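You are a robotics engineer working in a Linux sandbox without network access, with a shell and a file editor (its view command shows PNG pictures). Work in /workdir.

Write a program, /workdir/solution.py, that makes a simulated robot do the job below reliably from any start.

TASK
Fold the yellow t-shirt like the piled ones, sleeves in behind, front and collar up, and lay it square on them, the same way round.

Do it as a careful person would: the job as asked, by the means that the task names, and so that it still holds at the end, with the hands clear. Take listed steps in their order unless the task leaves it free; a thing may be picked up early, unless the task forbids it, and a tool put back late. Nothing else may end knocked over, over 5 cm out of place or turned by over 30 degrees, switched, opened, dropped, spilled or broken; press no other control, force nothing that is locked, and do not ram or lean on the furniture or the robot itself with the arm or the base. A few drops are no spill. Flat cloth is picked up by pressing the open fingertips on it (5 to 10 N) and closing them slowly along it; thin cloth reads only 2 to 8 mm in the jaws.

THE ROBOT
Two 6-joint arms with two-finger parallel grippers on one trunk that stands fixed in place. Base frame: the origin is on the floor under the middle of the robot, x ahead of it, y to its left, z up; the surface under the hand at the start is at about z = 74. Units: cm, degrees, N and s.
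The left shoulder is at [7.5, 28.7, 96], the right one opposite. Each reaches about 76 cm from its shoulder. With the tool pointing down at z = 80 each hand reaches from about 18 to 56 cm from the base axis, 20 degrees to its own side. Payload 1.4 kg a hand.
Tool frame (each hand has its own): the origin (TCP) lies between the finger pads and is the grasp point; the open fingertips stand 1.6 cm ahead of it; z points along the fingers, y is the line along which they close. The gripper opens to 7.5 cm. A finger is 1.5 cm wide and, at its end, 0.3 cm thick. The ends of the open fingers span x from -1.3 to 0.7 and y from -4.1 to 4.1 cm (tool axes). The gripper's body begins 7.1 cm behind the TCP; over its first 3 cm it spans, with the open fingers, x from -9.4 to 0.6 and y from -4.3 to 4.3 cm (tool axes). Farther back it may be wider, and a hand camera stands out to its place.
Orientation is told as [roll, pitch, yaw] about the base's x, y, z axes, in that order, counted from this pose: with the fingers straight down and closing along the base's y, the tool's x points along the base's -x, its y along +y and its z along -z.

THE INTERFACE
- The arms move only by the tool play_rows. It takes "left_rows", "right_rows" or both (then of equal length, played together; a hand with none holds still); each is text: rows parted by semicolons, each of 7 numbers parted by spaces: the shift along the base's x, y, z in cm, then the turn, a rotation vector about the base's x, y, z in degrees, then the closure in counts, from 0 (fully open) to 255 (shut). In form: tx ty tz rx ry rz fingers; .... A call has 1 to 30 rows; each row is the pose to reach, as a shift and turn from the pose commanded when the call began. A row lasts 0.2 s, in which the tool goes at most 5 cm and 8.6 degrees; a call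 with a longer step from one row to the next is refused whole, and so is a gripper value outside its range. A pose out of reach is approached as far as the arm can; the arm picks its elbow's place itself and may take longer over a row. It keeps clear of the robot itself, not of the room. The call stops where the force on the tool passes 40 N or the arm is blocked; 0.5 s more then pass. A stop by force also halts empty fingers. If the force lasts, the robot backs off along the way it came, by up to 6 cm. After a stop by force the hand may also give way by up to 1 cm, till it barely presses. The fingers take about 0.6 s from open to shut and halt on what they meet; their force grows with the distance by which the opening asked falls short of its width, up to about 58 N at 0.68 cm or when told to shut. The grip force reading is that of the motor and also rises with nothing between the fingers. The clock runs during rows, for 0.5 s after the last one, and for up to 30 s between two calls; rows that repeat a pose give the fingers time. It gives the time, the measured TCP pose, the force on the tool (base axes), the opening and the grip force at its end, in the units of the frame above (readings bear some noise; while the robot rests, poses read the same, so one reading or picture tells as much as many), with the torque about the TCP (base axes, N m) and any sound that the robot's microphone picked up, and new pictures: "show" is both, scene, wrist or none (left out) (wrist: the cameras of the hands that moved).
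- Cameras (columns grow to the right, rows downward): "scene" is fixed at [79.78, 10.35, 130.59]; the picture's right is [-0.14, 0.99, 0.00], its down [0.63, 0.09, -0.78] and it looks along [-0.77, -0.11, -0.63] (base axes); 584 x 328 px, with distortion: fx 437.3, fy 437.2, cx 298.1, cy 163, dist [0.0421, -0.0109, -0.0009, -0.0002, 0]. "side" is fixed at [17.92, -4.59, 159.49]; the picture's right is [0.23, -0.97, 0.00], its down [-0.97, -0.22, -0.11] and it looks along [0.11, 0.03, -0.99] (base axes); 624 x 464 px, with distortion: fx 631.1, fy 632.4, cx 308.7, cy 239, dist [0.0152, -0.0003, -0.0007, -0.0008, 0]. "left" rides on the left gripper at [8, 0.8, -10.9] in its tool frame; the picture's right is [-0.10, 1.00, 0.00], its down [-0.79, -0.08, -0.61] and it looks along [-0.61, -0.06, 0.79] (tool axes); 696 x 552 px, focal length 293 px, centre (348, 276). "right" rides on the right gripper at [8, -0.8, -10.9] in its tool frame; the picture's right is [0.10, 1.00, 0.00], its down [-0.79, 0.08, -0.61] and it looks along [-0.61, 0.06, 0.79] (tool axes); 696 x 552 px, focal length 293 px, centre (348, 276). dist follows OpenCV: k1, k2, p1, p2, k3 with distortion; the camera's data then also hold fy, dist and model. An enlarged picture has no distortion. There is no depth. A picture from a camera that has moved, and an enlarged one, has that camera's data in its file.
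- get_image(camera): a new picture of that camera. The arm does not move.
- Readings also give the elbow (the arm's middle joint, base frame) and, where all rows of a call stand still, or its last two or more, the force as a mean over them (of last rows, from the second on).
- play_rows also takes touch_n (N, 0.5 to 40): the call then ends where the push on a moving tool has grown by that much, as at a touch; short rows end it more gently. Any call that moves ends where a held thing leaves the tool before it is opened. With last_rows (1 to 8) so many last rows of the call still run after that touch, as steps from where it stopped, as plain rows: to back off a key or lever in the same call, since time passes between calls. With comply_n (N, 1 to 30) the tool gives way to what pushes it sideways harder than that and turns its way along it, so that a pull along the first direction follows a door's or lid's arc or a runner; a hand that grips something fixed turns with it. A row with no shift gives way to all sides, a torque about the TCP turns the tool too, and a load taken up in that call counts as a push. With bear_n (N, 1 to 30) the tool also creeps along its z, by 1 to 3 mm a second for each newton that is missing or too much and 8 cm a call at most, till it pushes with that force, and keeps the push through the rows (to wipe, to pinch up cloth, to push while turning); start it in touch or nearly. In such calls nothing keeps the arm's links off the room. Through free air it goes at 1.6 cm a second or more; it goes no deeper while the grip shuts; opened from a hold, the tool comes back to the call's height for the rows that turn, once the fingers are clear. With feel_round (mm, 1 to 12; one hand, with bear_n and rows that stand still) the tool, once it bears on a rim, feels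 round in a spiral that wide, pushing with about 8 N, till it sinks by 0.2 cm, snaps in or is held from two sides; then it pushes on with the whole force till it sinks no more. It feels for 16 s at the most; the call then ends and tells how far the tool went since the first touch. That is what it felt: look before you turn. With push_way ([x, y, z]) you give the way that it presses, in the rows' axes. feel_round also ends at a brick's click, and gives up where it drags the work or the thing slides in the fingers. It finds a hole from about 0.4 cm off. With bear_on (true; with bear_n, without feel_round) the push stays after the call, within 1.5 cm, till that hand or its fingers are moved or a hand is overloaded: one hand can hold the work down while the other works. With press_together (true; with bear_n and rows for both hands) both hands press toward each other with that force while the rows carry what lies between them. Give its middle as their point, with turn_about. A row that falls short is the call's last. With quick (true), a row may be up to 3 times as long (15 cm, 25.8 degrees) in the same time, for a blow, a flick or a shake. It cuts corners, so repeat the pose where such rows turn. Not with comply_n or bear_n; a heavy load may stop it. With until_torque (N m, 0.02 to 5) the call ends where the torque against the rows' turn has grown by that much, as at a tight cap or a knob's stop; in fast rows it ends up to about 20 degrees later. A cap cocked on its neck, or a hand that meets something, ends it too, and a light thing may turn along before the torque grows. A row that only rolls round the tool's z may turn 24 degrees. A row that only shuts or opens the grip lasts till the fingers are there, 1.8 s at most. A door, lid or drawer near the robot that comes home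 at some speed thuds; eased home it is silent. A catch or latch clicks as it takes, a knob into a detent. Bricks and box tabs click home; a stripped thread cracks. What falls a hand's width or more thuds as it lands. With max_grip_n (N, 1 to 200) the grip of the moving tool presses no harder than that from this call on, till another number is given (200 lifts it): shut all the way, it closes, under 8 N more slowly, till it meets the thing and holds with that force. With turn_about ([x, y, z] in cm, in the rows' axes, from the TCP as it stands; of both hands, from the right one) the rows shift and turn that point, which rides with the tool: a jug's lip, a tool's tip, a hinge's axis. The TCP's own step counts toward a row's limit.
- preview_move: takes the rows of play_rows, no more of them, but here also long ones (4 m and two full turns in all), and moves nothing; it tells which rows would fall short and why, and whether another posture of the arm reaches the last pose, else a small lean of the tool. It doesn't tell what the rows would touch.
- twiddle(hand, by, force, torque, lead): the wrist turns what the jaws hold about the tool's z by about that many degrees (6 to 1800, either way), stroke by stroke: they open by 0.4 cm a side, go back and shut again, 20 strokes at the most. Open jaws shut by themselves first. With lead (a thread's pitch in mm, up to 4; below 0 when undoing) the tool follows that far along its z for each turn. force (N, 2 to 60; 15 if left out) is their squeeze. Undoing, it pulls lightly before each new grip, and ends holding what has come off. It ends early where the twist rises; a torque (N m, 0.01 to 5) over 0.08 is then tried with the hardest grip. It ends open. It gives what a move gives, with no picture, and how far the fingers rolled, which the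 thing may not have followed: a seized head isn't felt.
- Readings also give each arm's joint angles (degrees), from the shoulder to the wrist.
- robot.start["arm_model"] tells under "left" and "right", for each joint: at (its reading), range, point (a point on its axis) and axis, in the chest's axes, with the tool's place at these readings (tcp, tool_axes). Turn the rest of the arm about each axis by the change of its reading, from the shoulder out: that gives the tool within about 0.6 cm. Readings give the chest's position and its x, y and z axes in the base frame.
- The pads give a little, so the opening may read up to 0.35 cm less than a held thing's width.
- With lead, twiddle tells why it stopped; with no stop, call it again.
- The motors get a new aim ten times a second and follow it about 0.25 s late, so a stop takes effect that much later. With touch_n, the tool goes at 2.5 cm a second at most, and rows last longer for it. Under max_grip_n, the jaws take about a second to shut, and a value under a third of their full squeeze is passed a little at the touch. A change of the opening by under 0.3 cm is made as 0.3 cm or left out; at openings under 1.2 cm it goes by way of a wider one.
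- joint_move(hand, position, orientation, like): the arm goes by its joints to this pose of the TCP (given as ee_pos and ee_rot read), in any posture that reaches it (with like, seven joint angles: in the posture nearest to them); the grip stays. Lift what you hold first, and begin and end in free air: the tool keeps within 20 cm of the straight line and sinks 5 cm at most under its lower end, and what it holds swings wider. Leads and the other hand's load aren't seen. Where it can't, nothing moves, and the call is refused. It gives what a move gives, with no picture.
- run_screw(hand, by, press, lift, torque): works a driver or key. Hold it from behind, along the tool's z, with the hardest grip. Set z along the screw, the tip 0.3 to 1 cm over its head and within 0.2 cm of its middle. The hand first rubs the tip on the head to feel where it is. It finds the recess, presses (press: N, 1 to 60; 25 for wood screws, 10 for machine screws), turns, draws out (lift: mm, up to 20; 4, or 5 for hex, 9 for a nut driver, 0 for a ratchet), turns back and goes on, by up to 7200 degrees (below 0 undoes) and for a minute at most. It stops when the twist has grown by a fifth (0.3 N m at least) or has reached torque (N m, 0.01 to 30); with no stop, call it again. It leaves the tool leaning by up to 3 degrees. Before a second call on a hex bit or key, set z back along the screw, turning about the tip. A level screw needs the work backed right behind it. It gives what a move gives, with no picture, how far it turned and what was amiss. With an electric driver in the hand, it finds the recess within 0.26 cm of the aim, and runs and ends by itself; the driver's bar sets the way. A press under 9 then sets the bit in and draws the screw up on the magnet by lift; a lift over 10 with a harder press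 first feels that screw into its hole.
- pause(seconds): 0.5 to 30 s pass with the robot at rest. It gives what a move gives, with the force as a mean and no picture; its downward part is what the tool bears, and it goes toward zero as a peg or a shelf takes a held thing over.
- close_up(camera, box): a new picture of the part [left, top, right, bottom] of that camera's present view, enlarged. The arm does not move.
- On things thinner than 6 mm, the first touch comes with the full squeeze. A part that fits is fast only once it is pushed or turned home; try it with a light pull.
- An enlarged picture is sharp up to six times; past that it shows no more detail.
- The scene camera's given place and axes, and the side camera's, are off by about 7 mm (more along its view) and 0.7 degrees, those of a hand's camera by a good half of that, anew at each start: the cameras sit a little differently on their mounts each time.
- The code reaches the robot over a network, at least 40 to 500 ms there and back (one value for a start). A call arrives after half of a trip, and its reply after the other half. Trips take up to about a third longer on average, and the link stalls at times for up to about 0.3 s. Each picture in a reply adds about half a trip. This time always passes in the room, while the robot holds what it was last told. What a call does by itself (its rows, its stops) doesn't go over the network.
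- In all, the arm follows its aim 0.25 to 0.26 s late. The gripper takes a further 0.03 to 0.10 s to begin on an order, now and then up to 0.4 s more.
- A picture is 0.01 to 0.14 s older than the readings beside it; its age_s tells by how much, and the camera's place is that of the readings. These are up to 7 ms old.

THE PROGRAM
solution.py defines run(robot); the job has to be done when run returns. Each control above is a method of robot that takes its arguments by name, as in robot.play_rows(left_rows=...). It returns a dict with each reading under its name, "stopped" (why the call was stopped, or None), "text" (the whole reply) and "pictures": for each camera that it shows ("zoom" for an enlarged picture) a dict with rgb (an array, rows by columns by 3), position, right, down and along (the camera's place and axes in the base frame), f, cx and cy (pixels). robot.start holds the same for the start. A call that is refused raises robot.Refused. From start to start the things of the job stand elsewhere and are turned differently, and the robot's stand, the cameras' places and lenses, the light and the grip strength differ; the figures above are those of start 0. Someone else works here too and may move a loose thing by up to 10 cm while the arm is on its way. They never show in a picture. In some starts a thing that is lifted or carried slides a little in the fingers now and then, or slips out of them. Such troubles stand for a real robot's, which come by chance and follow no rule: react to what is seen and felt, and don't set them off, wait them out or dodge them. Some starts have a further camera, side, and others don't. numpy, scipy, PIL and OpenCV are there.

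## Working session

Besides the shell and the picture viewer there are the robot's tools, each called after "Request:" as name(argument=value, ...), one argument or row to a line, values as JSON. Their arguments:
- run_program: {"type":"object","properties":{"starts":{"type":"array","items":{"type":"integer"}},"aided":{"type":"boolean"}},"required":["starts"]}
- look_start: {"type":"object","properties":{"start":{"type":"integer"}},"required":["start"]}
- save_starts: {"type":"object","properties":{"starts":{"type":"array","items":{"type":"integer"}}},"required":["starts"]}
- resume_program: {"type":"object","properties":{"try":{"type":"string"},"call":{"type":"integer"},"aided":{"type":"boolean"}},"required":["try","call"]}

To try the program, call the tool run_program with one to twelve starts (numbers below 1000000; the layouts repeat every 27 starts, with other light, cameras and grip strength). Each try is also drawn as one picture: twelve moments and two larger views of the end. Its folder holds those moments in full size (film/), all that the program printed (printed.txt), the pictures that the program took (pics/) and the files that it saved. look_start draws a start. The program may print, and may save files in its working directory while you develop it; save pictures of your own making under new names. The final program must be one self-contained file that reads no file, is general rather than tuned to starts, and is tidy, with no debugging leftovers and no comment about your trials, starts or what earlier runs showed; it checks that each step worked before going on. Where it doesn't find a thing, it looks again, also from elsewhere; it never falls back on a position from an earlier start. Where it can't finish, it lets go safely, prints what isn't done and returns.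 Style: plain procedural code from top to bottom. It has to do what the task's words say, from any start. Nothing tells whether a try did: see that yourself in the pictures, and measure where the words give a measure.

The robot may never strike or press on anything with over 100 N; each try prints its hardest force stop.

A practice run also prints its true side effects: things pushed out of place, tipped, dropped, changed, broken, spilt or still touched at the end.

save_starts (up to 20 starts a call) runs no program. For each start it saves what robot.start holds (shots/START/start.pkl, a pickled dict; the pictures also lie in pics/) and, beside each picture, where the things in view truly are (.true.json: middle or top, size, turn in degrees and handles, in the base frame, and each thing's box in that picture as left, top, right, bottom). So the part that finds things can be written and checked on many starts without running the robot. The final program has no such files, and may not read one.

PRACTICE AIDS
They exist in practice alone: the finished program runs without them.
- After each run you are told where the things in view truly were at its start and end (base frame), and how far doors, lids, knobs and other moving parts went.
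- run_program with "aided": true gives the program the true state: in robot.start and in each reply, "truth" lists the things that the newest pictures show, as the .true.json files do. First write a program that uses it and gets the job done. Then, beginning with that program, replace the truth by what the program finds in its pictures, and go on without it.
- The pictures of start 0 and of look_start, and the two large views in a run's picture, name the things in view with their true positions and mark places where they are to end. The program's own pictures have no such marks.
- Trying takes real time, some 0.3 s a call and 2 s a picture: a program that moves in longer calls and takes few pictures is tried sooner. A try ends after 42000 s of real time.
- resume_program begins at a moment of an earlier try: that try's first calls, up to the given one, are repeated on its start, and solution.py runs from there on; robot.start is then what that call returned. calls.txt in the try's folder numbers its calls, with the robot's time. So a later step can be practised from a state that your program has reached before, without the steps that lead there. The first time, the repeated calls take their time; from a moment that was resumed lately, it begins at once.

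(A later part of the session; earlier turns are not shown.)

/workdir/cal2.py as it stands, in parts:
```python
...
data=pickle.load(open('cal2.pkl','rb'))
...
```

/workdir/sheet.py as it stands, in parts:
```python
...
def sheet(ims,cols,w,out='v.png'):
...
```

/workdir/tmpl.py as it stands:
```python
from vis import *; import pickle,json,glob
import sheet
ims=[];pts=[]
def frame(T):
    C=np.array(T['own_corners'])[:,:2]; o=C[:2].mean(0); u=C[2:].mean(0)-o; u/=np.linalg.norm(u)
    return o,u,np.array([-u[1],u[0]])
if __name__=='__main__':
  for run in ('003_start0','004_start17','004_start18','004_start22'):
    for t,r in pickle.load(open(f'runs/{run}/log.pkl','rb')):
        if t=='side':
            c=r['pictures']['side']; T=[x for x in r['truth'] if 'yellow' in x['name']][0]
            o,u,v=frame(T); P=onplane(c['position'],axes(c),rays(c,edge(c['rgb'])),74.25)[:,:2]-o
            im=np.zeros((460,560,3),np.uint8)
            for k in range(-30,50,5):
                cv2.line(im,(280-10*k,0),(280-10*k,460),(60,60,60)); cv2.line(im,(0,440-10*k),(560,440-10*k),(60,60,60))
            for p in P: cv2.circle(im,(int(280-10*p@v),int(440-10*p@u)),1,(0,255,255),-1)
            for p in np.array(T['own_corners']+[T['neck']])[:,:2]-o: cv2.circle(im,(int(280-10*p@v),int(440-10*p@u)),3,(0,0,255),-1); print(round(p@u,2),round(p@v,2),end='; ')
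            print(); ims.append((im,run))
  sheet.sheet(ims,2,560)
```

View /workdir/v.png

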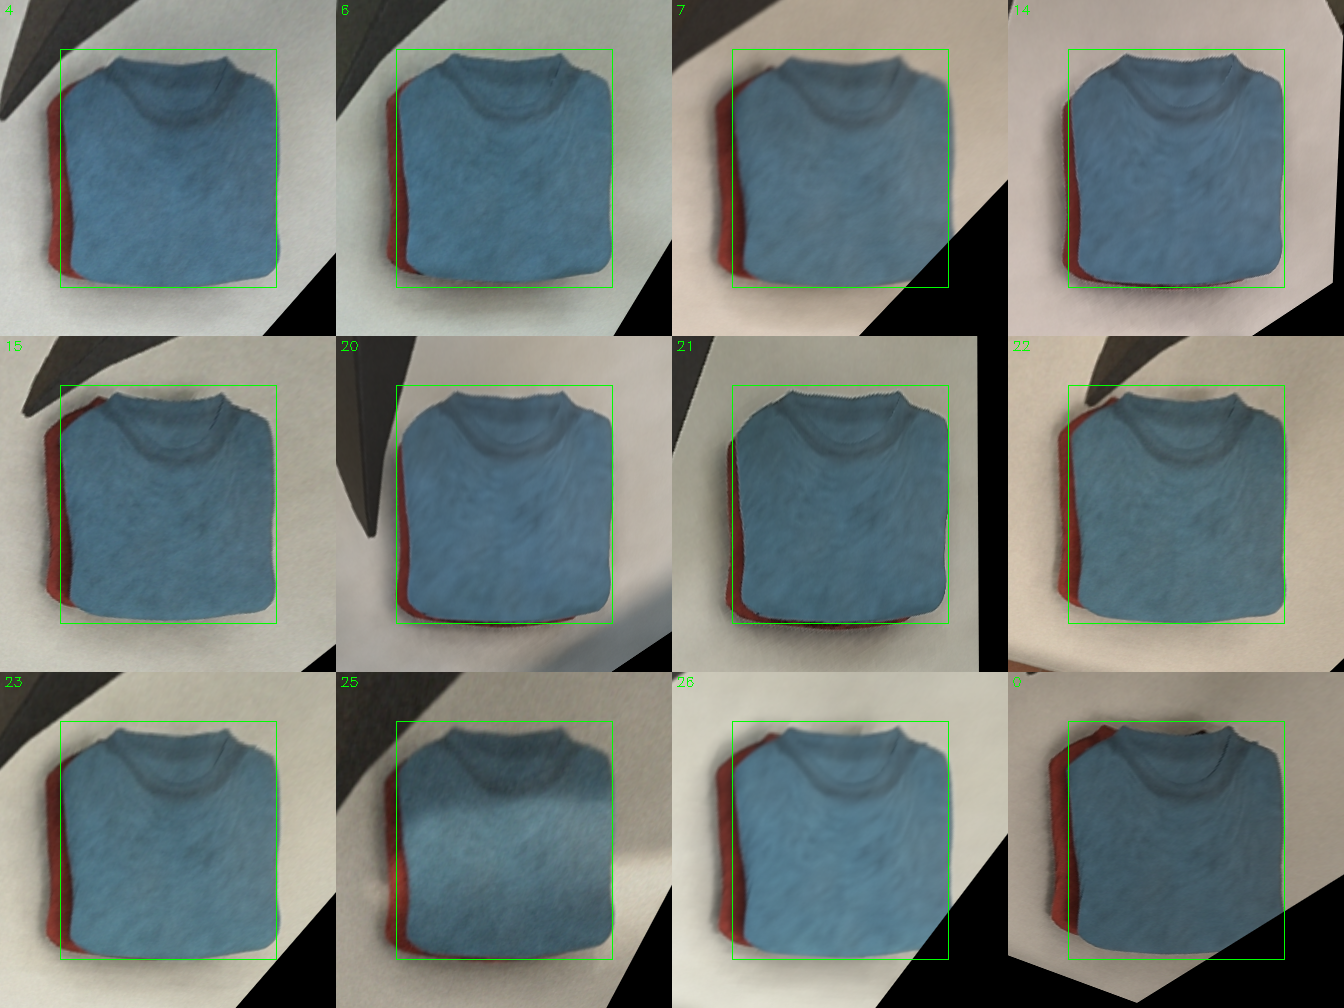

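```bash
cd /workdir; cat > core.py <<'E'
import cv2
import numpy as np
from scipy import ndimage
from scipy.optimize import least_squares
from scipy.spatial.transform import Rotation

HANDS = ("left", "right")
SIDE = {"left": 1, "right": -1}
X, Y, Z = np.eye(3)
DOWN = np.diag([-1.0, 1.0, -1.0])
TIP = np.array([0.0, 0.0, 1.6])
TABLE = 74.0
CLOTH = TABLE + 0.25
CELL = 0.2

SHIRT_HALF = [(0, 15.1), (23.3, 15.1), (22, 18.9), (30, 23.8), (30.8, 23.1), (35.3, 14.5),
              (38.9, 6.8), (40.1, 5.1), (39.1, 3), (38.7, 0)]
FOLDED_HALF = [(-9.7, 0), (-9, 7.3), (-7.8, 8.4), (5.7, 8.8), (7.3, 8.1), (8.5, 5.6), (9.6, 4.6), (9, 0)]
ERROR_SPREAD = np.array([0.5, 1, 1, 2, 2, 3] + [0.5] * 3 + [0.6] * 3 + [0.4] * 3 + [0.35] * 3)

state = {}


# ---------------------------------------------------------------- geometry

def turn(axis, degrees):
    return Rotation.from_rotvec(np.asarray(axis, float) * np.radians(degrees)).as_matrix()


def unit(vector):
    return vector / np.linalg.norm(vector)


def tool_axes(yaw=0.0, pitch=0.0, roll=0.0):
    return Rotation.from_euler("xyz", [roll, pitch, yaw], degrees=True).as_matrix() @ DOWN


def mirrored(half):
    half = np.array(half, float)
    other = half[half[:, 1] != 0][::-1] * [1, -1]
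    return np.vstack([half, other])


def to_local(frame, points):
    """Base points as (along, across) of a frame (x, y, heading in degrees)."""
    return (np.asarray(points)[..., :2] - frame[:2]) @ turn(Z, frame[2])[:2, :2]


def to_base(frame, along, across, z=TABLE):
    return np.array([frame[0], frame[1], z]) + turn(Z, frame[2]) @ [along, across, 0]


def outside_by(points, polygon):
    """Signed distance of points from a clockwise polygon."""
    sides = np.roll(polygon, -1, 0) - polygon
    rel = points[:, None] - polygon
    share = np.clip((rel * sides).sum(2) / (sides ** 2).sum(1), 0, 1)
    off = rel - share[..., None] * sides
    distance = np.linalg.norm(off, axis=2).min(1)
    spans = (rel[..., 1] > 0) != (rel[..., 1] > sides[:, 1])
    right = (sides[:, 0] * rel[..., 1] - sides[:, 1] * rel[..., 0]) * sides[:, 1] > 0
    return np.where((spans & right).sum(1) % 2, -distance, distance)


# ---------------------------------------------------------------- arm model

def linkage(hand, position, axes):
    """Joint points, joint axes and the room to the nearest joint stop (degrees) at a TCP pose."""
    base = np.array([6.0, 30.0 * SIDE[hand], 96.0])
    wrist = position - 16.7 * axes[:, 2] - 4.32 * axes[:, 0]
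    out = unit((wrist - base) * [1, 1, 0])
    normal = np.cross(Z, out)
    link = unit(axes[:, 2] - normal * (axes[:, 2] @ normal))
    swing = np.cross(normal, link)
    shoulder, knuckle = base + 2 * out, wrist - 7.37 * link
    span = np.linalg.norm(knuckle - shoulder)
    rise = np.arctan2((knuckle - shoulder) @ Z, (knuckle - shoulder) @ out)
    rise += np.arccos(np.clip((span ** 2 + 26.4 ** 2 - 25.22 ** 2) / (2 * span * 26.4), -1, 1))
    elbow = shoulder + 26.4 * (np.cos(rise) * out + np.sin(rise) * Z)
    fore = knuckle - elbow
    bend = np.degrees(np.arctan2(np.cross(fore, link) @ normal, fore @ link)) - 13.76
    lean = np.degrees(np.arcsin(axes[:, 2] @ normal))
    roll = np.degrees(np.arctan2(axes[:, 0] @ np.cross(axes[:, 2], swing), axes[:, 0] @ swing))
    room = min(88 - abs(bend), 88 - abs(lean), 118 - abs(roll), 5 * (51.5 - span))
    return (np.array([base, shoulder, elbow, knuckle, wrist, wrist]),
            np.array([Z, normal, normal, normal, swing, axes[:, 2]]), room)


def error_terms(hand, position, axes):
    """How the error figures of an arm shift and turn its tool at a read pose."""
    points, joint_axes, _ = linkage(hand, position, axes)
    shift = np.c_[np.radians(np.cross(joint_axes, position - points)).T, axes, np.eye(3)]
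    return shift, np.radians(joint_axes.T)


def pose_error(terms, errors):
    return terms[0] @ errors[:12], Rotation.from_rotvec(terms[1] @ errors[:6]).as_matrix()


def tip_pose(hand, position, axes):
    """True fingertip place and tool axes for a read TCP pose."""
    shift, twist = pose_error(error_terms(hand, position, axes), state["errors"][hand])
    return position + shift + twist @ axes @ TIP, twist @ axes


def tcp_pose(hand, tip, axes):
    """TCP pose to command so that the fingertips truly come to a place."""
    position, read = tip - axes @ TIP, axes
    for _ in range(2):
        shift, twist = pose_error(error_terms(hand, position, read), state["errors"][hand])
        position, read = tip - axes @ TIP - shift, twist.T @ axes
    return position, read


# ---------------------------------------------------------------- pictures

def colours(rgb):
    """Log red/green and green/blue ratios against the grey of the picture, and brightness."""
    smooth = cv2.GaussianBlur(rgb.astype(np.float32), (0, 0), 0.8) + 4
    logs = np.log(smooth)
    red, yellow, light = logs[..., 0] - logs[..., 1], logs[..., 1] - logs[..., 2], smooth.max(2)
    grey = (abs(red - 0.08) < 0.25) & (abs(yellow - 0.08) < 0.28) & (light > 70)
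    if grey.sum() < 500:
        return red - 0.08, yellow - 0.1, light
    return red - np.median(red[grey]), yellow - np.median(yellow[grey]), light


def blobs(mask, keep):
    labels, _ = ndimage.label(cv2.morphologyEx(mask.astype(np.uint8), cv2.MORPH_OPEN, np.ones((3, 3), np.uint8)))
    found = np.zeros(mask.shape, bool)
    for number, box in enumerate(ndimage.find_objects(labels), 1):
        blob = labels[box] == number
        if blob.sum() > 60 and keep(box, blob):
            found[box] |= blob
    return found


def rim(mask, light, least):
    """Outline pixels of a mask, without those at the picture's border or at something darker."""
    contours, _ = cv2.findContours(mask.astype(np.uint8), cv2.RETR_EXTERNAL, cv2.CHAIN_APPROX_NONE)
    if not contours:
        return np.zeros((0, 2))
    pixels = np.vstack([contour[:, 0] for contour in contours])
    slope = np.stack(np.gradient(cv2.GaussianBlur(mask.astype(np.float32), (0, 0), 2))[::-1], -1)
    outward = -slope[pixels[:, 1], pixels[:, 0]]
    outward /= np.linalg.norm(outward, axis=1)[:, None] + 1e-9
    inner, outer = (ndimage.map_coordinates(light, (pixels + reach * outward).T[::-1], order=1, mode="nearest")
                    for reach in (-4, 5))
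    good = ((pixels > 4) & (pixels < np.array(mask.shape[::-1]) - 5)).all(1) & (outer > least * inner)
    return (pixels + 0.5 * outward)[good]


def make_view(reply, hand):
    picture = reply["pictures"][hand]
    red, yellow, light = colours(picture["rgb"])

    def is_shirt(box, blob):
        strength = np.median(yellow[box][blob])
        return strength > 0.55 and np.median(red[box][blob]) < 0.4 * strength

    shirt = blobs((yellow > 0.38) & (red < 0.62 * yellow) & (red > -0.05), is_shirt)
    position, axes = read_pose(reply, hand)
    return {"hand": hand, "picture": picture, "position": position, "axes": axes, "light": light,
            "terms": error_terms(hand, position, axes), "shirt": shirt, "red": red, "yellow": yellow,
            "rim": rim(ndimage.binary_fill_holes(shirt), light, 0.72)}


def read_pose(reply, hand):
    roll, pitch, yaw = reply[hand + "_ee_rot"]
    return np.array(reply[hand + "_ee_pos"], float), tool_axes(yaw, pitch, roll)


def camera(view, errors=None):
    """True place and axes (right, down, along) of the camera of a view."""
    errors = state["errors"][view["hand"]] if errors is None else errors
    picture = view["picture"]
    shift, twist = pose_error(view["terms"], errors)
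    mount = Rotation.from_rotvec(view["axes"] @ np.radians(errors[12:15])).as_matrix()
    arm = picture["position"] - view["position"] + view["axes"] @ errors[15:18]
    return (view["position"] + shift + twist @ arm,
            twist @ mount @ np.c_[picture["right"], picture["down"], picture["along"]])


def on_plane(view, pixels, z, errors=None):
    picture = view["picture"]
    place, axes = camera(view, errors)
    rays = np.c_[(pixels - [picture["cx"], picture["cy"]]) / picture["f"], np.ones(len(pixels))] @ axes.T
    return place + rays * ((z - place[2]) / np.minimum(rays[:, 2], -0.05))[:, None]


def in_picture(view, points, errors=None):
    picture = view["picture"]
    place, axes = camera(view, errors)
    local = (points - place) @ axes
    return local[..., :2] / np.maximum(local[..., 2:], 0.01) * picture["f"] + [picture["cx"], picture["cy"]]


def thinned(items, count):
    return items[np.linspace(0, len(items) - 1, min(count, len(items))).astype(int)]


def pixels_of(mask):
    return np.argwhere(mask[::3, ::3])[:, ::-1] * 3.0


def fit_outline(polygon, inner, edge, headings):
    """Frame that lays a polygon over the inner and edge points of a thing, and the edge points' miss."""
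    inner, edge = thinned(inner, 150), thinned(edge, 200)

    def miss(frame):
        return np.r_[outside_by(to_local(frame, edge), polygon),
                     np.maximum(outside_by(to_local(frame, inner), polygon), 0)]

    moments = cv2.moments(polygon.astype(np.float32))
    middle = [moments["m10"] / moments["m00"], 0, 0]
    fits = [least_squares(miss, np.r_[np.median(inner, 0)[:2] - (turn(Z, heading) @ middle)[:2], heading],
                          loss="soft_l1", f_scale=0.3, max_nfev=20, x_scale=[1, 1, 3]) for heading in headings]
    best = min(fits, key=lambda fit: fit.cost)
    return best.x, best.fun[:len(edge)]


def shirt_points(views, z=CLOTH):
    inner = np.vstack([on_plane(view, pixels_of(view["shirt"]), z) for view in views])
    edge = np.vstack([on_plane(view, view["rim"], z) for view in views])
    return inner[inner[:, 0] < 95], edge[edge[:, 0] < 95]


# ---------------------------------------------------------------- calibration

def seen_fingertips(views, errors):
    """Tool points of the two open fingertips and their pixels, from views of one hand."""
    light = np.max([view["light"] for view in views], 0)
    points = np.array([[0.65, -3.95, 1.6], [0.65, 3.95, 1.6]])
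    pixels = []
    for column, row in tip_pixels(views[0], points, errors).round().astype(int):
        patch = light[row - 30:row + 50, column - 35:column + 35]
        labels, _ = ndimage.label(patch < (np.percentile(patch, 8) + np.percentile(patch, 70)) / 2)
        rows, columns = np.nonzero(labels == np.bincount(labels[-1], labels[-1] > 0).argmax())
        pixels.append([columns[rows <= rows.min() + 2].mean() + column - 35, rows.min() + row - 30.5])
    return points, np.array(pixels)


def tip_pixels(view, points, errors):
    shift, twist = pose_error(view["terms"], errors)
    return in_picture(view, view["position"] + shift + points @ (twist @ view["axes"]).T, errors)


def calibrate(views, frame):
    """Fits both arms' errors and the flat shirt's place and size to its outline in all views."""
    views = [view for view in views if len(view["rim"]) > 200]
    own = {hand: [view for view in views if view["hand"] == hand] for hand in HANDS}
    if min(len(group) for group in own.values()) < 2:
        return None
    tips = {hand: seen_fingertips(own[hand], np.zeros(18)) for hand in HANDS}
    samples = [(thinned(view["rim"], 60), thinned(pixels_of(view["shirt"]), 25)) for view in views]
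    outline = mirrored(SHIRT_HALF)

    def misses(guess, loose):
        errors = dict(zip(HANDS, guess[5:].reshape(2, 18) * ERROR_SPREAD))
        parts = []
        for view, (edge, inner) in zip(views, samples):
            points = on_plane(view, np.vstack([edge, inner]), CLOTH, errors[view["hand"]])
            miss = outside_by(to_local(guess[:3], points), outline * (1 + 0.02 * guess[3:5]))
            parts.append(np.r_[miss[:len(edge)], np.maximum(miss[len(edge):], 0)] / loose)
        seen = np.concatenate(parts)
        parts = [seen / (1 + 4 * seen ** 2) ** 0.25, guess[3:]]
        parts += [view["terms"][0] @ errors[view["hand"]][:12] / 0.9 for view in views]
        for hand in HANDS:
            off = (tip_pixels(own[hand][0], tips[hand][0], errors[hand]) - tips[hand][1]).ravel()
            parts.append(off / (1 + off ** 2 / 4) ** 0.25)
        return np.concatenate(parts)

    guess = np.r_[frame, np.zeros(38)]
    for loose in (4.0, 1.2, 0.35):
        guess = least_squares(misses, guess, args=(loose,), max_nfev=8, ftol=1e-3).x
    errors = dict(zip(HANDS, guess[5:].reshape(2, 18) * ERROR_SPREAD))
    outline = outline * (1 + 0.02 * guess[3:5])
    worst = max(np.median(abs(outside_by(to_local(guess[:3], on_plane(view, edge, CLOTH, errors[view["hand"]])),
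                                         outline))) for view, (edge, _) in zip(views, samples))
    return errors, guess[:3], outline, worst
E
cat > tcal.py <<'E'
import pickle,time,numpy as np
from core import *
from tmpl import frame as tf
np.set_printoptions(precision=2,suppress=True,linewidth=170)
for s in (1,4,8,10,13,15):
    L=pickle.load(open(f'runs/005_start{s}/log.pkl','rb')); T=[x for x in L[0][1]['truth'] if 'yellow' in x['name']][0]
    o,u,v=tf(T); tr=np.r_[o,np.degrees(np.arctan2(u[1],u[0]))]
    allv=[make_view(r,h) for t,r in L for h in HANDS]
    for sub in (allv[:8],allv[10:18]):
        state['errors']={h:np.zeros(18) for h in HANDS}; t=time.time()
        f,m=fit_outline(mirrored(SHIRT_HALF),*shirt_points(sub),range(0,360,45))
        e,f2,ol,w=calibrate(sub,f); state['errors']=e; dt=time.time()-t
        res=[np.median(abs(outside_by(to_local(f2,on_plane(x,x['rim'],CLOTH)),ol))) for x in allv if len(x['rim'])>100]
        print(s,f-tr,f2-tr,ol[7]/SHIRT_HALF[7],round(w,2),'held-out',np.percentile(res,[50,90,100]),round(dt,1))
        for h in HANDS: print('     ',h,e[h][:6],[tip_pose(h,np.array(p),tool_axes(0,pt))[0]-p-tool_axes(0,pt)@TIP for p,pt in (([25,SIDE[h]*13,76],20),([58,SIDE[h]*13,76],-25))])
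E
python3 tcal.py
```

```text
1 [-0.35  1.16 -1.1 ] [ 0.59  0.53 -2.12] [0.99 0.99] 0.31 held-out [0.23 0.65 0.84] 4.6
      left [ 0.84 -2.    0.63 -0.66  0.4   3.15] [array([ 1.12, -0.71, -0.54]), array([ 1.44, -0.15,  1.4 ])]
      right [-0.72  0.66 -0.59 -0.35  1.48 -2.16] [array([ 0.35,  0.23, -0.54]), array([ 0.13, -0.32, -0.39])]
1 [-0.06  1.52 -2.18] [ 0.68  1.28 -4.61] [0.99 0.98] 0.48 held-out [0.36 0.79 1.28] 3.0
      left [ 1.17 -1.17  0.81 -1.75  0.6   6.02] [array([ 1.42, -1.16, -0.64]), array([ 1.61, -0.44,  0.57])]
      right [-0.56  0.21  0.73 -1.07  2.45  0.25] [array([-0.12,  0.46, -0.24]), array([-0.3 ,  0.15, -0.16])]
4 [-0.98  0.95 -2.37] [ 0.29 -0.33  0.06] [0.99 0.99] 0.12 held-out [0.13 0.22 0.33] 4.7
      left [ 0.05 -0.17 -0.13 -0.67  0.73 -5.54] [array([ 0.1 , -0.56, -0.29]), array([ 0.38, -0.48,  0.  ])]
      right [ 0.03 -0.06  0.26 -1.4   0.78 -0.86] [array([ 0.31, -0.09, -0.43]), array([ 0.34, -0.13,  0.16])]
4 [ -0.85   1.56 356.88] [  1.28   0.33 359.21] [1.   0.98] 0.25 held-out [0.23 0.62 1.56] 4.4
      left [-0.38 -1.11 -0.01 -2.78 -1.59 -5.1 ] [array([ 0.83, -1.61, -0.78]), array([ 0.73, -1.55,  1.22])]
      right [-0.34 -0.61 -0.03 -0.56  1.08 -0.68] [array([ 1.2 ,  0.63, -0.36]), array([1.06, 0.32, 0.39])]
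8 [  1.27  -0.22 356.62] [ -0.42  -0.36 360.43] [0.99 0.99] 0.13 held-out [0.13 0.26 0.38] 4.8
      left [ 0.45  0.46  1.53  2.77  0.08 -1.07] [array([-0.51,  0.84,  0.48]), array([-0.84,  0.65, -1.08])]
      right [-0.28  0.38  0.39 -0.59 -2.06 -3.  ] [array([-0.31, -0.25,  0.01]), array([-0.47, -0.31, -0.28])]
8 [ 1.01  0.15 -3.2 ] [-0.38 -0.11 -0.05] [0.99 0.99] 0.12 held-out [0.19 0.38 0.53] 4.1
      left [ 0.4   1.1  -0.04  3.36 -0.07 -0.39] [array([-0.3 ,  0.68,  0.36]), array([-0.85,  0.66, -1.22])]
      right [-0.37  0.68  0.43 -1.15 -2.27 -2.47] [array([-0.18, -0.05, -0.08]), array([-0.23, -0.16, -0.33])]
10 [ 1.77 -0.65 -4.24] [-0.37 -0.66  0.35] [0.98 0.99] 0.1 held-out [0.18 0.88 4.99] 3.4
      left [ 0.59  2.2   0.75  4.74  0.84 -1.52] [array([-1.03,  1.49,  0.74]), array([-1.36,  1.27, -2.14])]
      right [-0.17  0.24 -0.37  0.08 -0.47  2.01] [array([-0.03, -0.34, -0.26]), array([-0.23, -0.47, -0.21])]
10 [  1.48  -0.93 355.75] [ -0.43  -0.28 359.58] [0.98 0.99] 0.12 held-out [0.16 1.   5.2 ] 3.5
      left [ 0.91  1.81  0.45  6.24  1.36 -0.35] [array([-0.52,  1.4 ,  1.07]), array([-1.03,  1.35, -1.99])]
      right [-0.3  -0.15  0.31 -0.45 -1.19  2.24] [array([-0.22, -0.04, -0.43]), array([-0.39, -0.17, -0.32])]
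13 [ -0.91   0.99 358.4 ] [ -0.3   -0.16 359.66] [0.99 1.  ] 0.13 held-out [0.13 0.2  0.44] 3.8
      left [ 0.32  0.32 -0.12  1.5   2.    2.07] [array([-0.04,  0.23,  0.32]), array([ 0.01,  0.29, -0.38])]
      right [ 0.35  0.1   0.14 -1.78  1.51 -4.52] [array([-0.15, -0.24, -0.37]), array([-0.12, -0.14,  0.25])]
13 [-0.5   0.93 -2.53] [ 1.5   1.08 -1.53] [0.99 1.  ] 0.89 held-out [0.31 1.46 2.75] 5.0
      left [-0.69 -1.98  1.73 -3.39 -4.72  2.83] [array([ 0.63, -1.92, -1.35]), array([ 0.81, -2.18,  0.84])]
      right [-0.73  0.    0.21 -2.05  1.18 -4.35] [array([ 1.56,  0.89, -0.5 ]), array([1.79, 0.34, 0.22])]
15 [ 0.85  0.69 -0.97] [-0.18  0.04 -0.04] [0.99 1.  ] 0.13 held-out [0.16 0.36 0.7 ] 4.3
      left [-0.22 -0.63  0.3   1.81 -2.06  0.31] [array([0.35, 0.42, 0.12]), array([-0.08,  0.23,  0.26])]
      right [0.32 0.62 0.03 0.32 1.35 0.11] [array([-0.19, -0.38,  0.13]), array([-0.52, -0.16, -0.1 ])]
15 [ 0.15 -0.09  0.84] [-0.34 -0.15  0.69] [1. 1.] 0.22 held-out [0.18 0.33 0.56] 3.9
      left [-0.26 -0.31  0.24  0.82 -2.36 -0.19] [array([-0.18,  0.39,  0.2 ]), array([-0.31,  0.22,  0.16])]
      right [ 0.05  0.77  0.05  0.67  0.8  -0.85] [array([ 0.25, -0.46,  0.21]), array([-0.29, -0.35, -0.15])]
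```

```bash
cd /workdir; cat > t3.py <<'E'
import pickle,numpy as np,sheet,cv2
from core import *
from cal2 import data
for v in data[10,'left']: print(v['x'],round(v['e'],2),v['n'],'pitch of z in arm plane',v['q'])
ims=[]
for s,idx in ((1,range(8)),(13,range(10,18))):
    L=pickle.load(open(f'runs/005_start{s}/log.pkl','rb'))
    allv=[(r,h) for t,r in L for h in HANDS]
    for i in idx:
        v=make_view(*allv[i]); im=v['picture']['rgb'][:,:,::-1].copy(); im[v['shirt']]//=2
        for p in v['rim']: cv2.circle(im,tuple(p.astype(int)),2,(0,0,255),-1)
        ims.append((im,f'{s} {i}'))
sheet.sheet(ims,4,400)
E
python3 t3.py
```

```text
[0.28 1.31 0.88 3.17 7.21 1.76] 0.3 242 pitch of z in arm plane [27.5 10.  87.  82.4 89.6 27. ]
[-0.19  1.71 -0.17  2.    8.02  1.29] 0.38 287 pitch of z in arm plane [ 21.6  17.8  85.6  60.   82.3 -34.2]
[-0.2   2.01 -1.11  1.66  7.92  1.01] 0.31 384 pitch of z in arm plane [ 23.2  21.4  98.2  32.   93.3 -31.1]
[-0.31  1.25 -0.92 -0.2   8.04  1.64] 0.39 248 pitch of z in arm plane [  8.    8.1  90.3  59.3  76.3 -64.8]
[0.36 0.51 0.76 0.38 8.73 1.38] 0.3 284 pitch of z in arm plane [ 5.  26.5 70.5 78.2 70.8 30.4]
[-0.43  1.54 -0.39  2.28  8.49  1.72] 0.31 297 pitch of z in arm plane [ 22.1  20.2 105.   33.   90.3  13.9]
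[ 0.01  1.8  -0.18  1.45  8.33  1.58] 0.46 378 pitch of z in arm plane [ 18.7  30.2  86.7  49.4  73.1 -47.1]
[-0.17  1.32 -0.91  1.78  8.41  1.34] 0.65 280 pitch of z in arm plane [ 17.4  12.9 112.8  25.6  86.3  31.8]
[-0.25  1.   -0.14  0.28  8.03  1.53] 0.39 251 pitch of z in arm plane [  8.7  19.1  83.3  59.1  67.9 -19.1]
[-0.35  1.38 -0.64  0.8   8.87  1.27] 0.5 249 pitch of z in arm plane [11.9 34.8 56.5 68.8 74.4 -4.5]
[-0.19  2.03 -0.37  0.88  8.11  2.03] 0.49 418 pitch of z in arm plane [ 15.6  48.7  48.2  73.7  68.2 -54.1]
[ 1.37  1.02  3.64 -0.52  2.4   1.13] 0.41 228 pitch of z in arm plane [ 18.8   6.8  90.4  70.5  83.8 -32.3]
[-0.53  2.28 -0.95  2.16 10.09  1.77] 0.48 354 pitch of z in arm plane [ 19.6  39.3  60.9  70.   76.7 -50.2]
[ 0.06  1.33 -0.4   2.05  8.44  1.4 ] 0.41 250 pitch of z in arm plane [18.9 19.9 79.1 59.4 83.9 26.4]
[-0.04  2.38 -1.04  1.47  8.44  2.16] 0.4 316 pitch of z in arm plane [ 21.9  35.3  60.8  63.6  78.9 -65.1]
[-0.17  1.29 -0.14  0.12  8.12  1.28] 0.5 246 pitch of z in arm plane [  9.1  11.7  86.   68.3  75.2 -56.4]
[-0.18  2.02 -1.23  0.97  8.68  1.52] 0.45 320 pitch of z in arm plane [ 17.9  31.7  74.8  50.6  75.  -68.8]
[-1.48  2.49 -2.36  2.26 10.94  1.55] 0.5 369 pitch of z in arm plane [ 18.4  54.3  39.7  70.3  69.5 -45.5]
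[ 2.19  0.52  3.45 -0.11  1.52  1.27] 0.28 281 pitch of z in arm plane [ 9.3 24.  77.6 71.7 70.8  0.8]
[-0.13  2.14 -0.83  3.09  7.43  1.1 ] 0.36 230 pitch of z in arm plane [ 35.7  -6.3 114.2  47.1 100.  -15. ]
[-2.93  2.15 -3.89  2.2  14.03  1.67] 0.43 258 pitch of z in arm plane [ 13.   58.4  42.7  64.5  76.3 -11.5]
[0.05 1.54 0.68 0.84 6.85 1.56] 0.34 283 pitch of z in arm plane [ 19.7  25.4  68.   69.   86.7 -29.4]
[-0.29  2.1  -0.94  1.63  8.28  1.87] 0.52 300 pitch of z in arm plane [ 21.7  12.3 100.2  47.4  84.3 -64.7]
```

View /workdir/v.png

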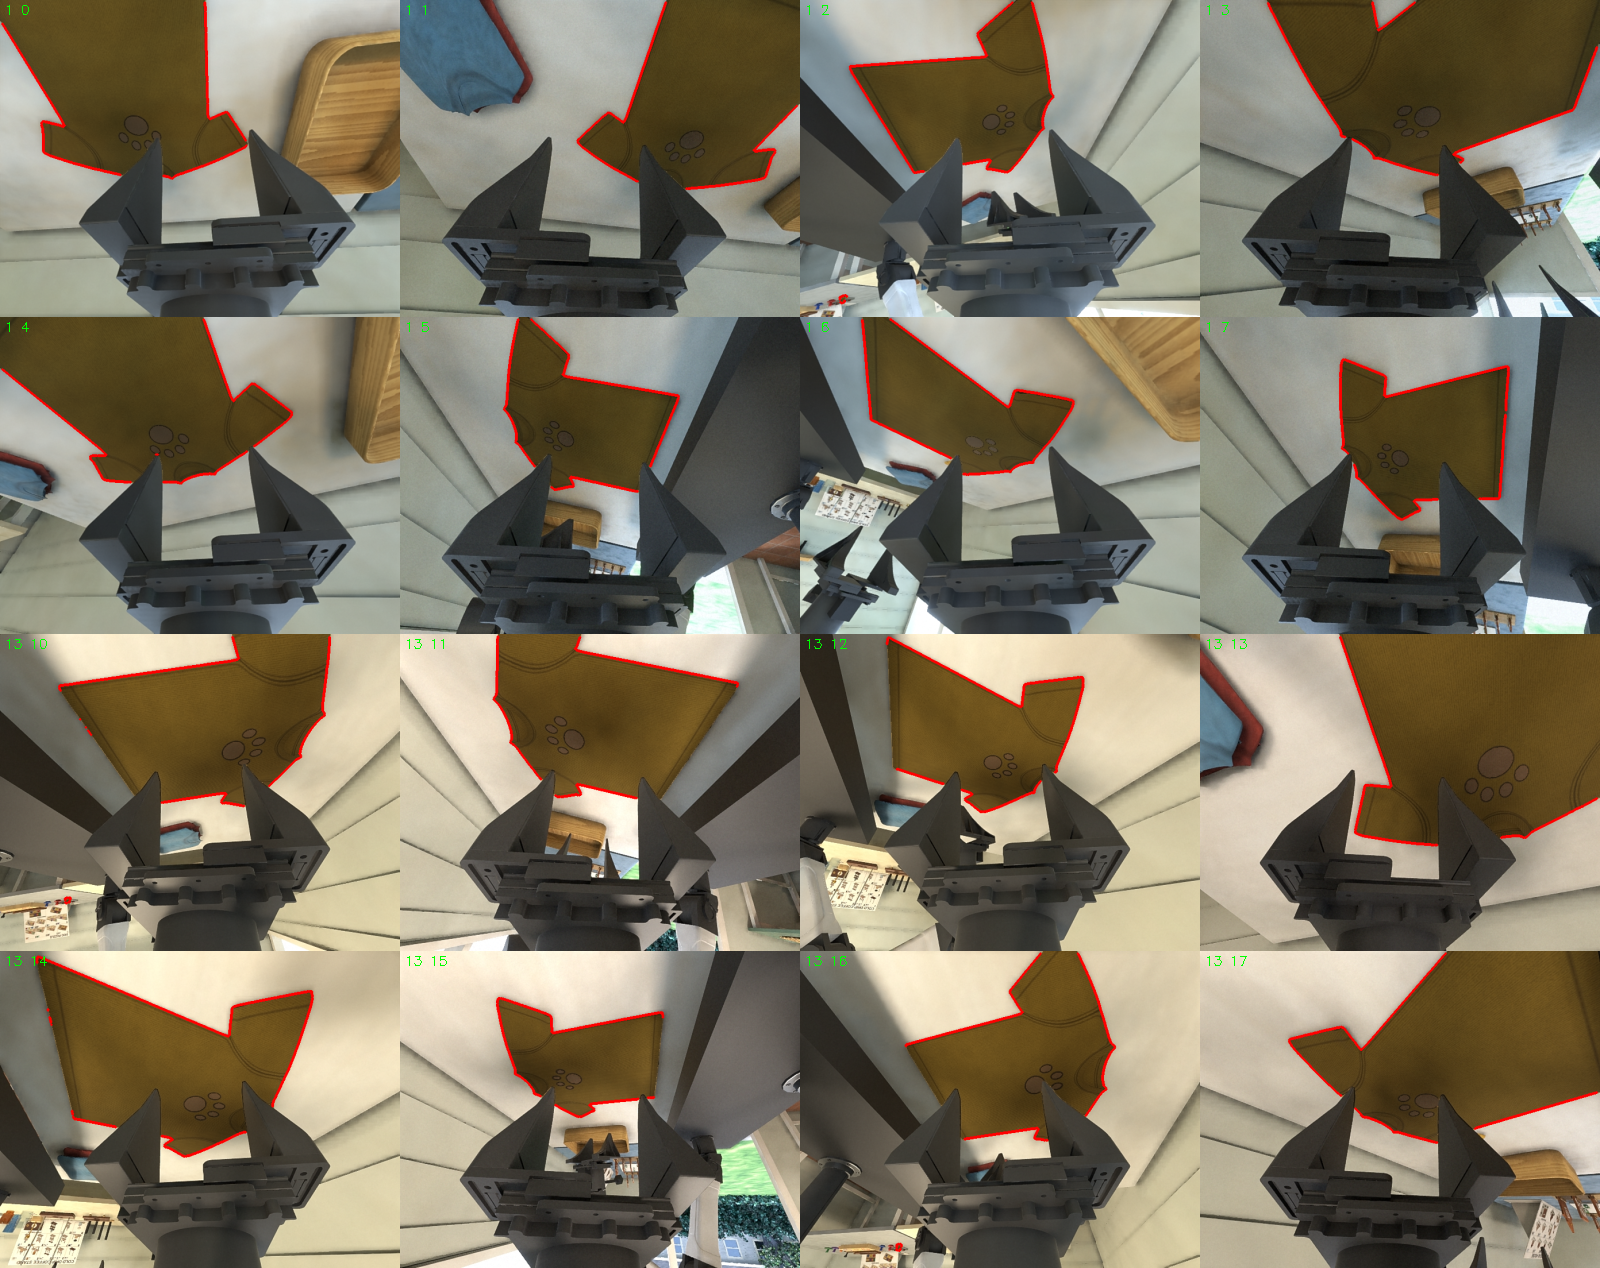

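```bash
cd /workdir; grep -E "^    l" runs/005_start10/trace.txt | sed -n '9,22p'; python3 -c "
import pickle
L=pickle.load(open('runs/005_start10/log.pkl','rb'))
print([r['pictures']['left']['age_s'] for t,r in L]); print([r['time'] for t,r in L])"; sed -i 's/max_nfev=8, ftol=1e-3/max_nfev=25, ftol=1e-4/' core.py; python3 tcal.py | grep held
```

```text
    l cmd=[49.5 16.7 99.5] pos=[49.71, 16.63, 99.48] rot=[-13.9, -21.0, -16.5] F=[-5.1, 1.3, -1.5] gap=7.5 g=0.1
    l cmd=[49.1 14.9 92.1] pos=[51.77, 14.29, 92.24] rot=[-5.0, -23.2, -70.5] F=[-8.3, 2.0, -4.1] gap=7.5 g=0.1
    l cmd=[ 39.2  20.  100.9] pos=[36.16, 20.31, 100.65] rot=[1.4, -13.6, -51.9] F=[2.0, 0.0, 2.0] gap=7.5 g=0.1
    l cmd=[47.7 13.9 93.4] pos=[48.5, 14.35, 93.5] rot=[-0.8, -16.4, -70.8] F=[-3.1, 0.6, -0.8] gap=7.5 g=0.1
    l cmd=[44.5 13.4 99.7] pos=[43.75, 13.17, 99.42] rot=[-15.3, -16.6, 8.6] F=[1.4, 0.4, -1.1] gap=7.5 g=0.0
    l cmd=[52.1 12.3 97.3] pos=[51.73, 12.43, 97.33] rot=[14.5, -18.1, -91.3] F=[-6.1, 2.8, -2.1] gap=7.5 g=0.0
    l cmd=[ 41.6  23.7 100.3] pos=[41.39, 23.63, 100.2] rot=[3.9, -19.8, -68.0] F=[2.8, -0.2, 1.6] gap=7.5 g=0.0
    l cmd=[53.7 14.3 94. ] pos=[52.64, 14.54, 94.06] rot=[17.2, -21.3, -93.0] F=[-3.9, 0.8, -0.5] gap=7.5 g=0.2
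    l cmd=[49.4 12.5 91.6] pos=[54.28, 10.9, 91.67] rot=[-2.7, -25.4, -66.1] F=[-9.2, 1.7, -4.0] gap=7.5 g=0.0
    l cmd=[45.3 17.4 97.7] pos=[40.86, 18.71, 97.63] rot=[-19.3, -6.4, -8.5] F=[2.8, -0.9, 1.8] gap=7.5 g=0.0
    l cmd=[33.3 15.7 97.6] pos=[32.98, 15.5, 97.25] rot=[16.3, -21.6, -51.6] F=[2.3, -1.2, 1.5] gap=7.5 g=0.0
    l cmd=[54.8 15.3 86.7] pos=[55.4, 15.39, 86.9] rot=[-10.6, -16.8, -24.7] F=[-6.9, 1.6, -0.6] gap=7.5 g=0.0
    l cmd=[ 45.5  17.3 100.4] pos=[45.74, 17.01, 100.27] rot=[6.0, -16.9, -50.6] F=[3.9, -1.6, 2.3] gap=7.5 g=0.0
    l cmd=[43.6 17.4 94.9] pos=[43.24, 17.65, 94.43] rot=[16.2, -13.4, -89.3] F=[4.3, -1.2, 1.0] gap=7.5 g=0.1
[0.045, 0.027, 0.049, 0.024, 0.024, 0.03, 0.035, 0.024, 0.03, 0.029, 0.038, 0.036, 0.021, 0.047, 0.049, 0.024, 0.032, 0.035, 0.031, 0.047, 0.029, 0.037, 0.044]
[0.0, 3.5, 5.0, 6.6, 10.8, 13.2, 15.7, 19.0, 21.2, 22.8, 25.1, 26.7, 28.3, 31.7, 35.2, 36.8, 38.4, 41.7, 44.1, 46.5, 48.7, 50.5, 52.5]
1 [-0.35  1.16 -1.1 ] [ 0.59  0.52 -2.12] [0.99 0.99] 0.31 held-out [0.23 0.65 0.84] 2.5
1 [-0.06  1.52 -2.18] [ 0.69  1.26 -4.59] [0.99 0.98] 0.48 held-out [0.36 0.78 1.27] 3.5
4 [-0.98  0.95 -2.37] [ 0.29 -0.33  0.06] [0.99 0.99] 0.12 held-out [0.13 0.22 0.33] 9.0
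4 [ -0.85   1.56 356.88] [  1.28   0.33 359.22] [1.   0.98] 0.24 held-out [0.23 0.63 1.57] 5.4
8 [  1.27  -0.22 356.62] [ -0.42  -0.36 360.43] [0.99 0.99] 0.13 held-out [0.13 0.26 0.38] 6.9
8 [ 1.01  0.15 -3.2 ] [-0.38 -0.1  -0.05] [0.99 0.99] 0.12 held-out [0.19 0.38 0.53] 5.7
10 [ 1.77 -0.65 -4.24] [-0.37 -0.66  0.35] [0.98 0.99] 0.1 held-out [0.18 0.88 5.  ] 4.2
10 [  1.48  -0.93 355.75] [ -0.43  -0.28 359.59] [0.98 0.99] 0.12 held-out [0.16 1.   5.2 ] 5.4
13 [ -0.91   0.99 358.4 ] [ -0.3   -0.16 359.67] [0.99 1.  ] 0.13 held-out [0.13 0.2  0.44] 2.8
13 [-0.5   0.93 -2.53] [ 1.53  1.13 -1.53] [0.99 1.  ] 0.93 held-out [0.3  1.51 2.73] 5.6
15 [ 0.85  0.69 -0.97] [-0.18  0.04 -0.04] [0.99 1.  ] 0.13 held-out [0.16 0.36 0.7 ] 5.5
15 [ 0.15 -0.09  0.84] [-0.34 -0.15  0.69] [1. 1.] 0.22 held-out [0.18 0.33 0.57] 2.6
```

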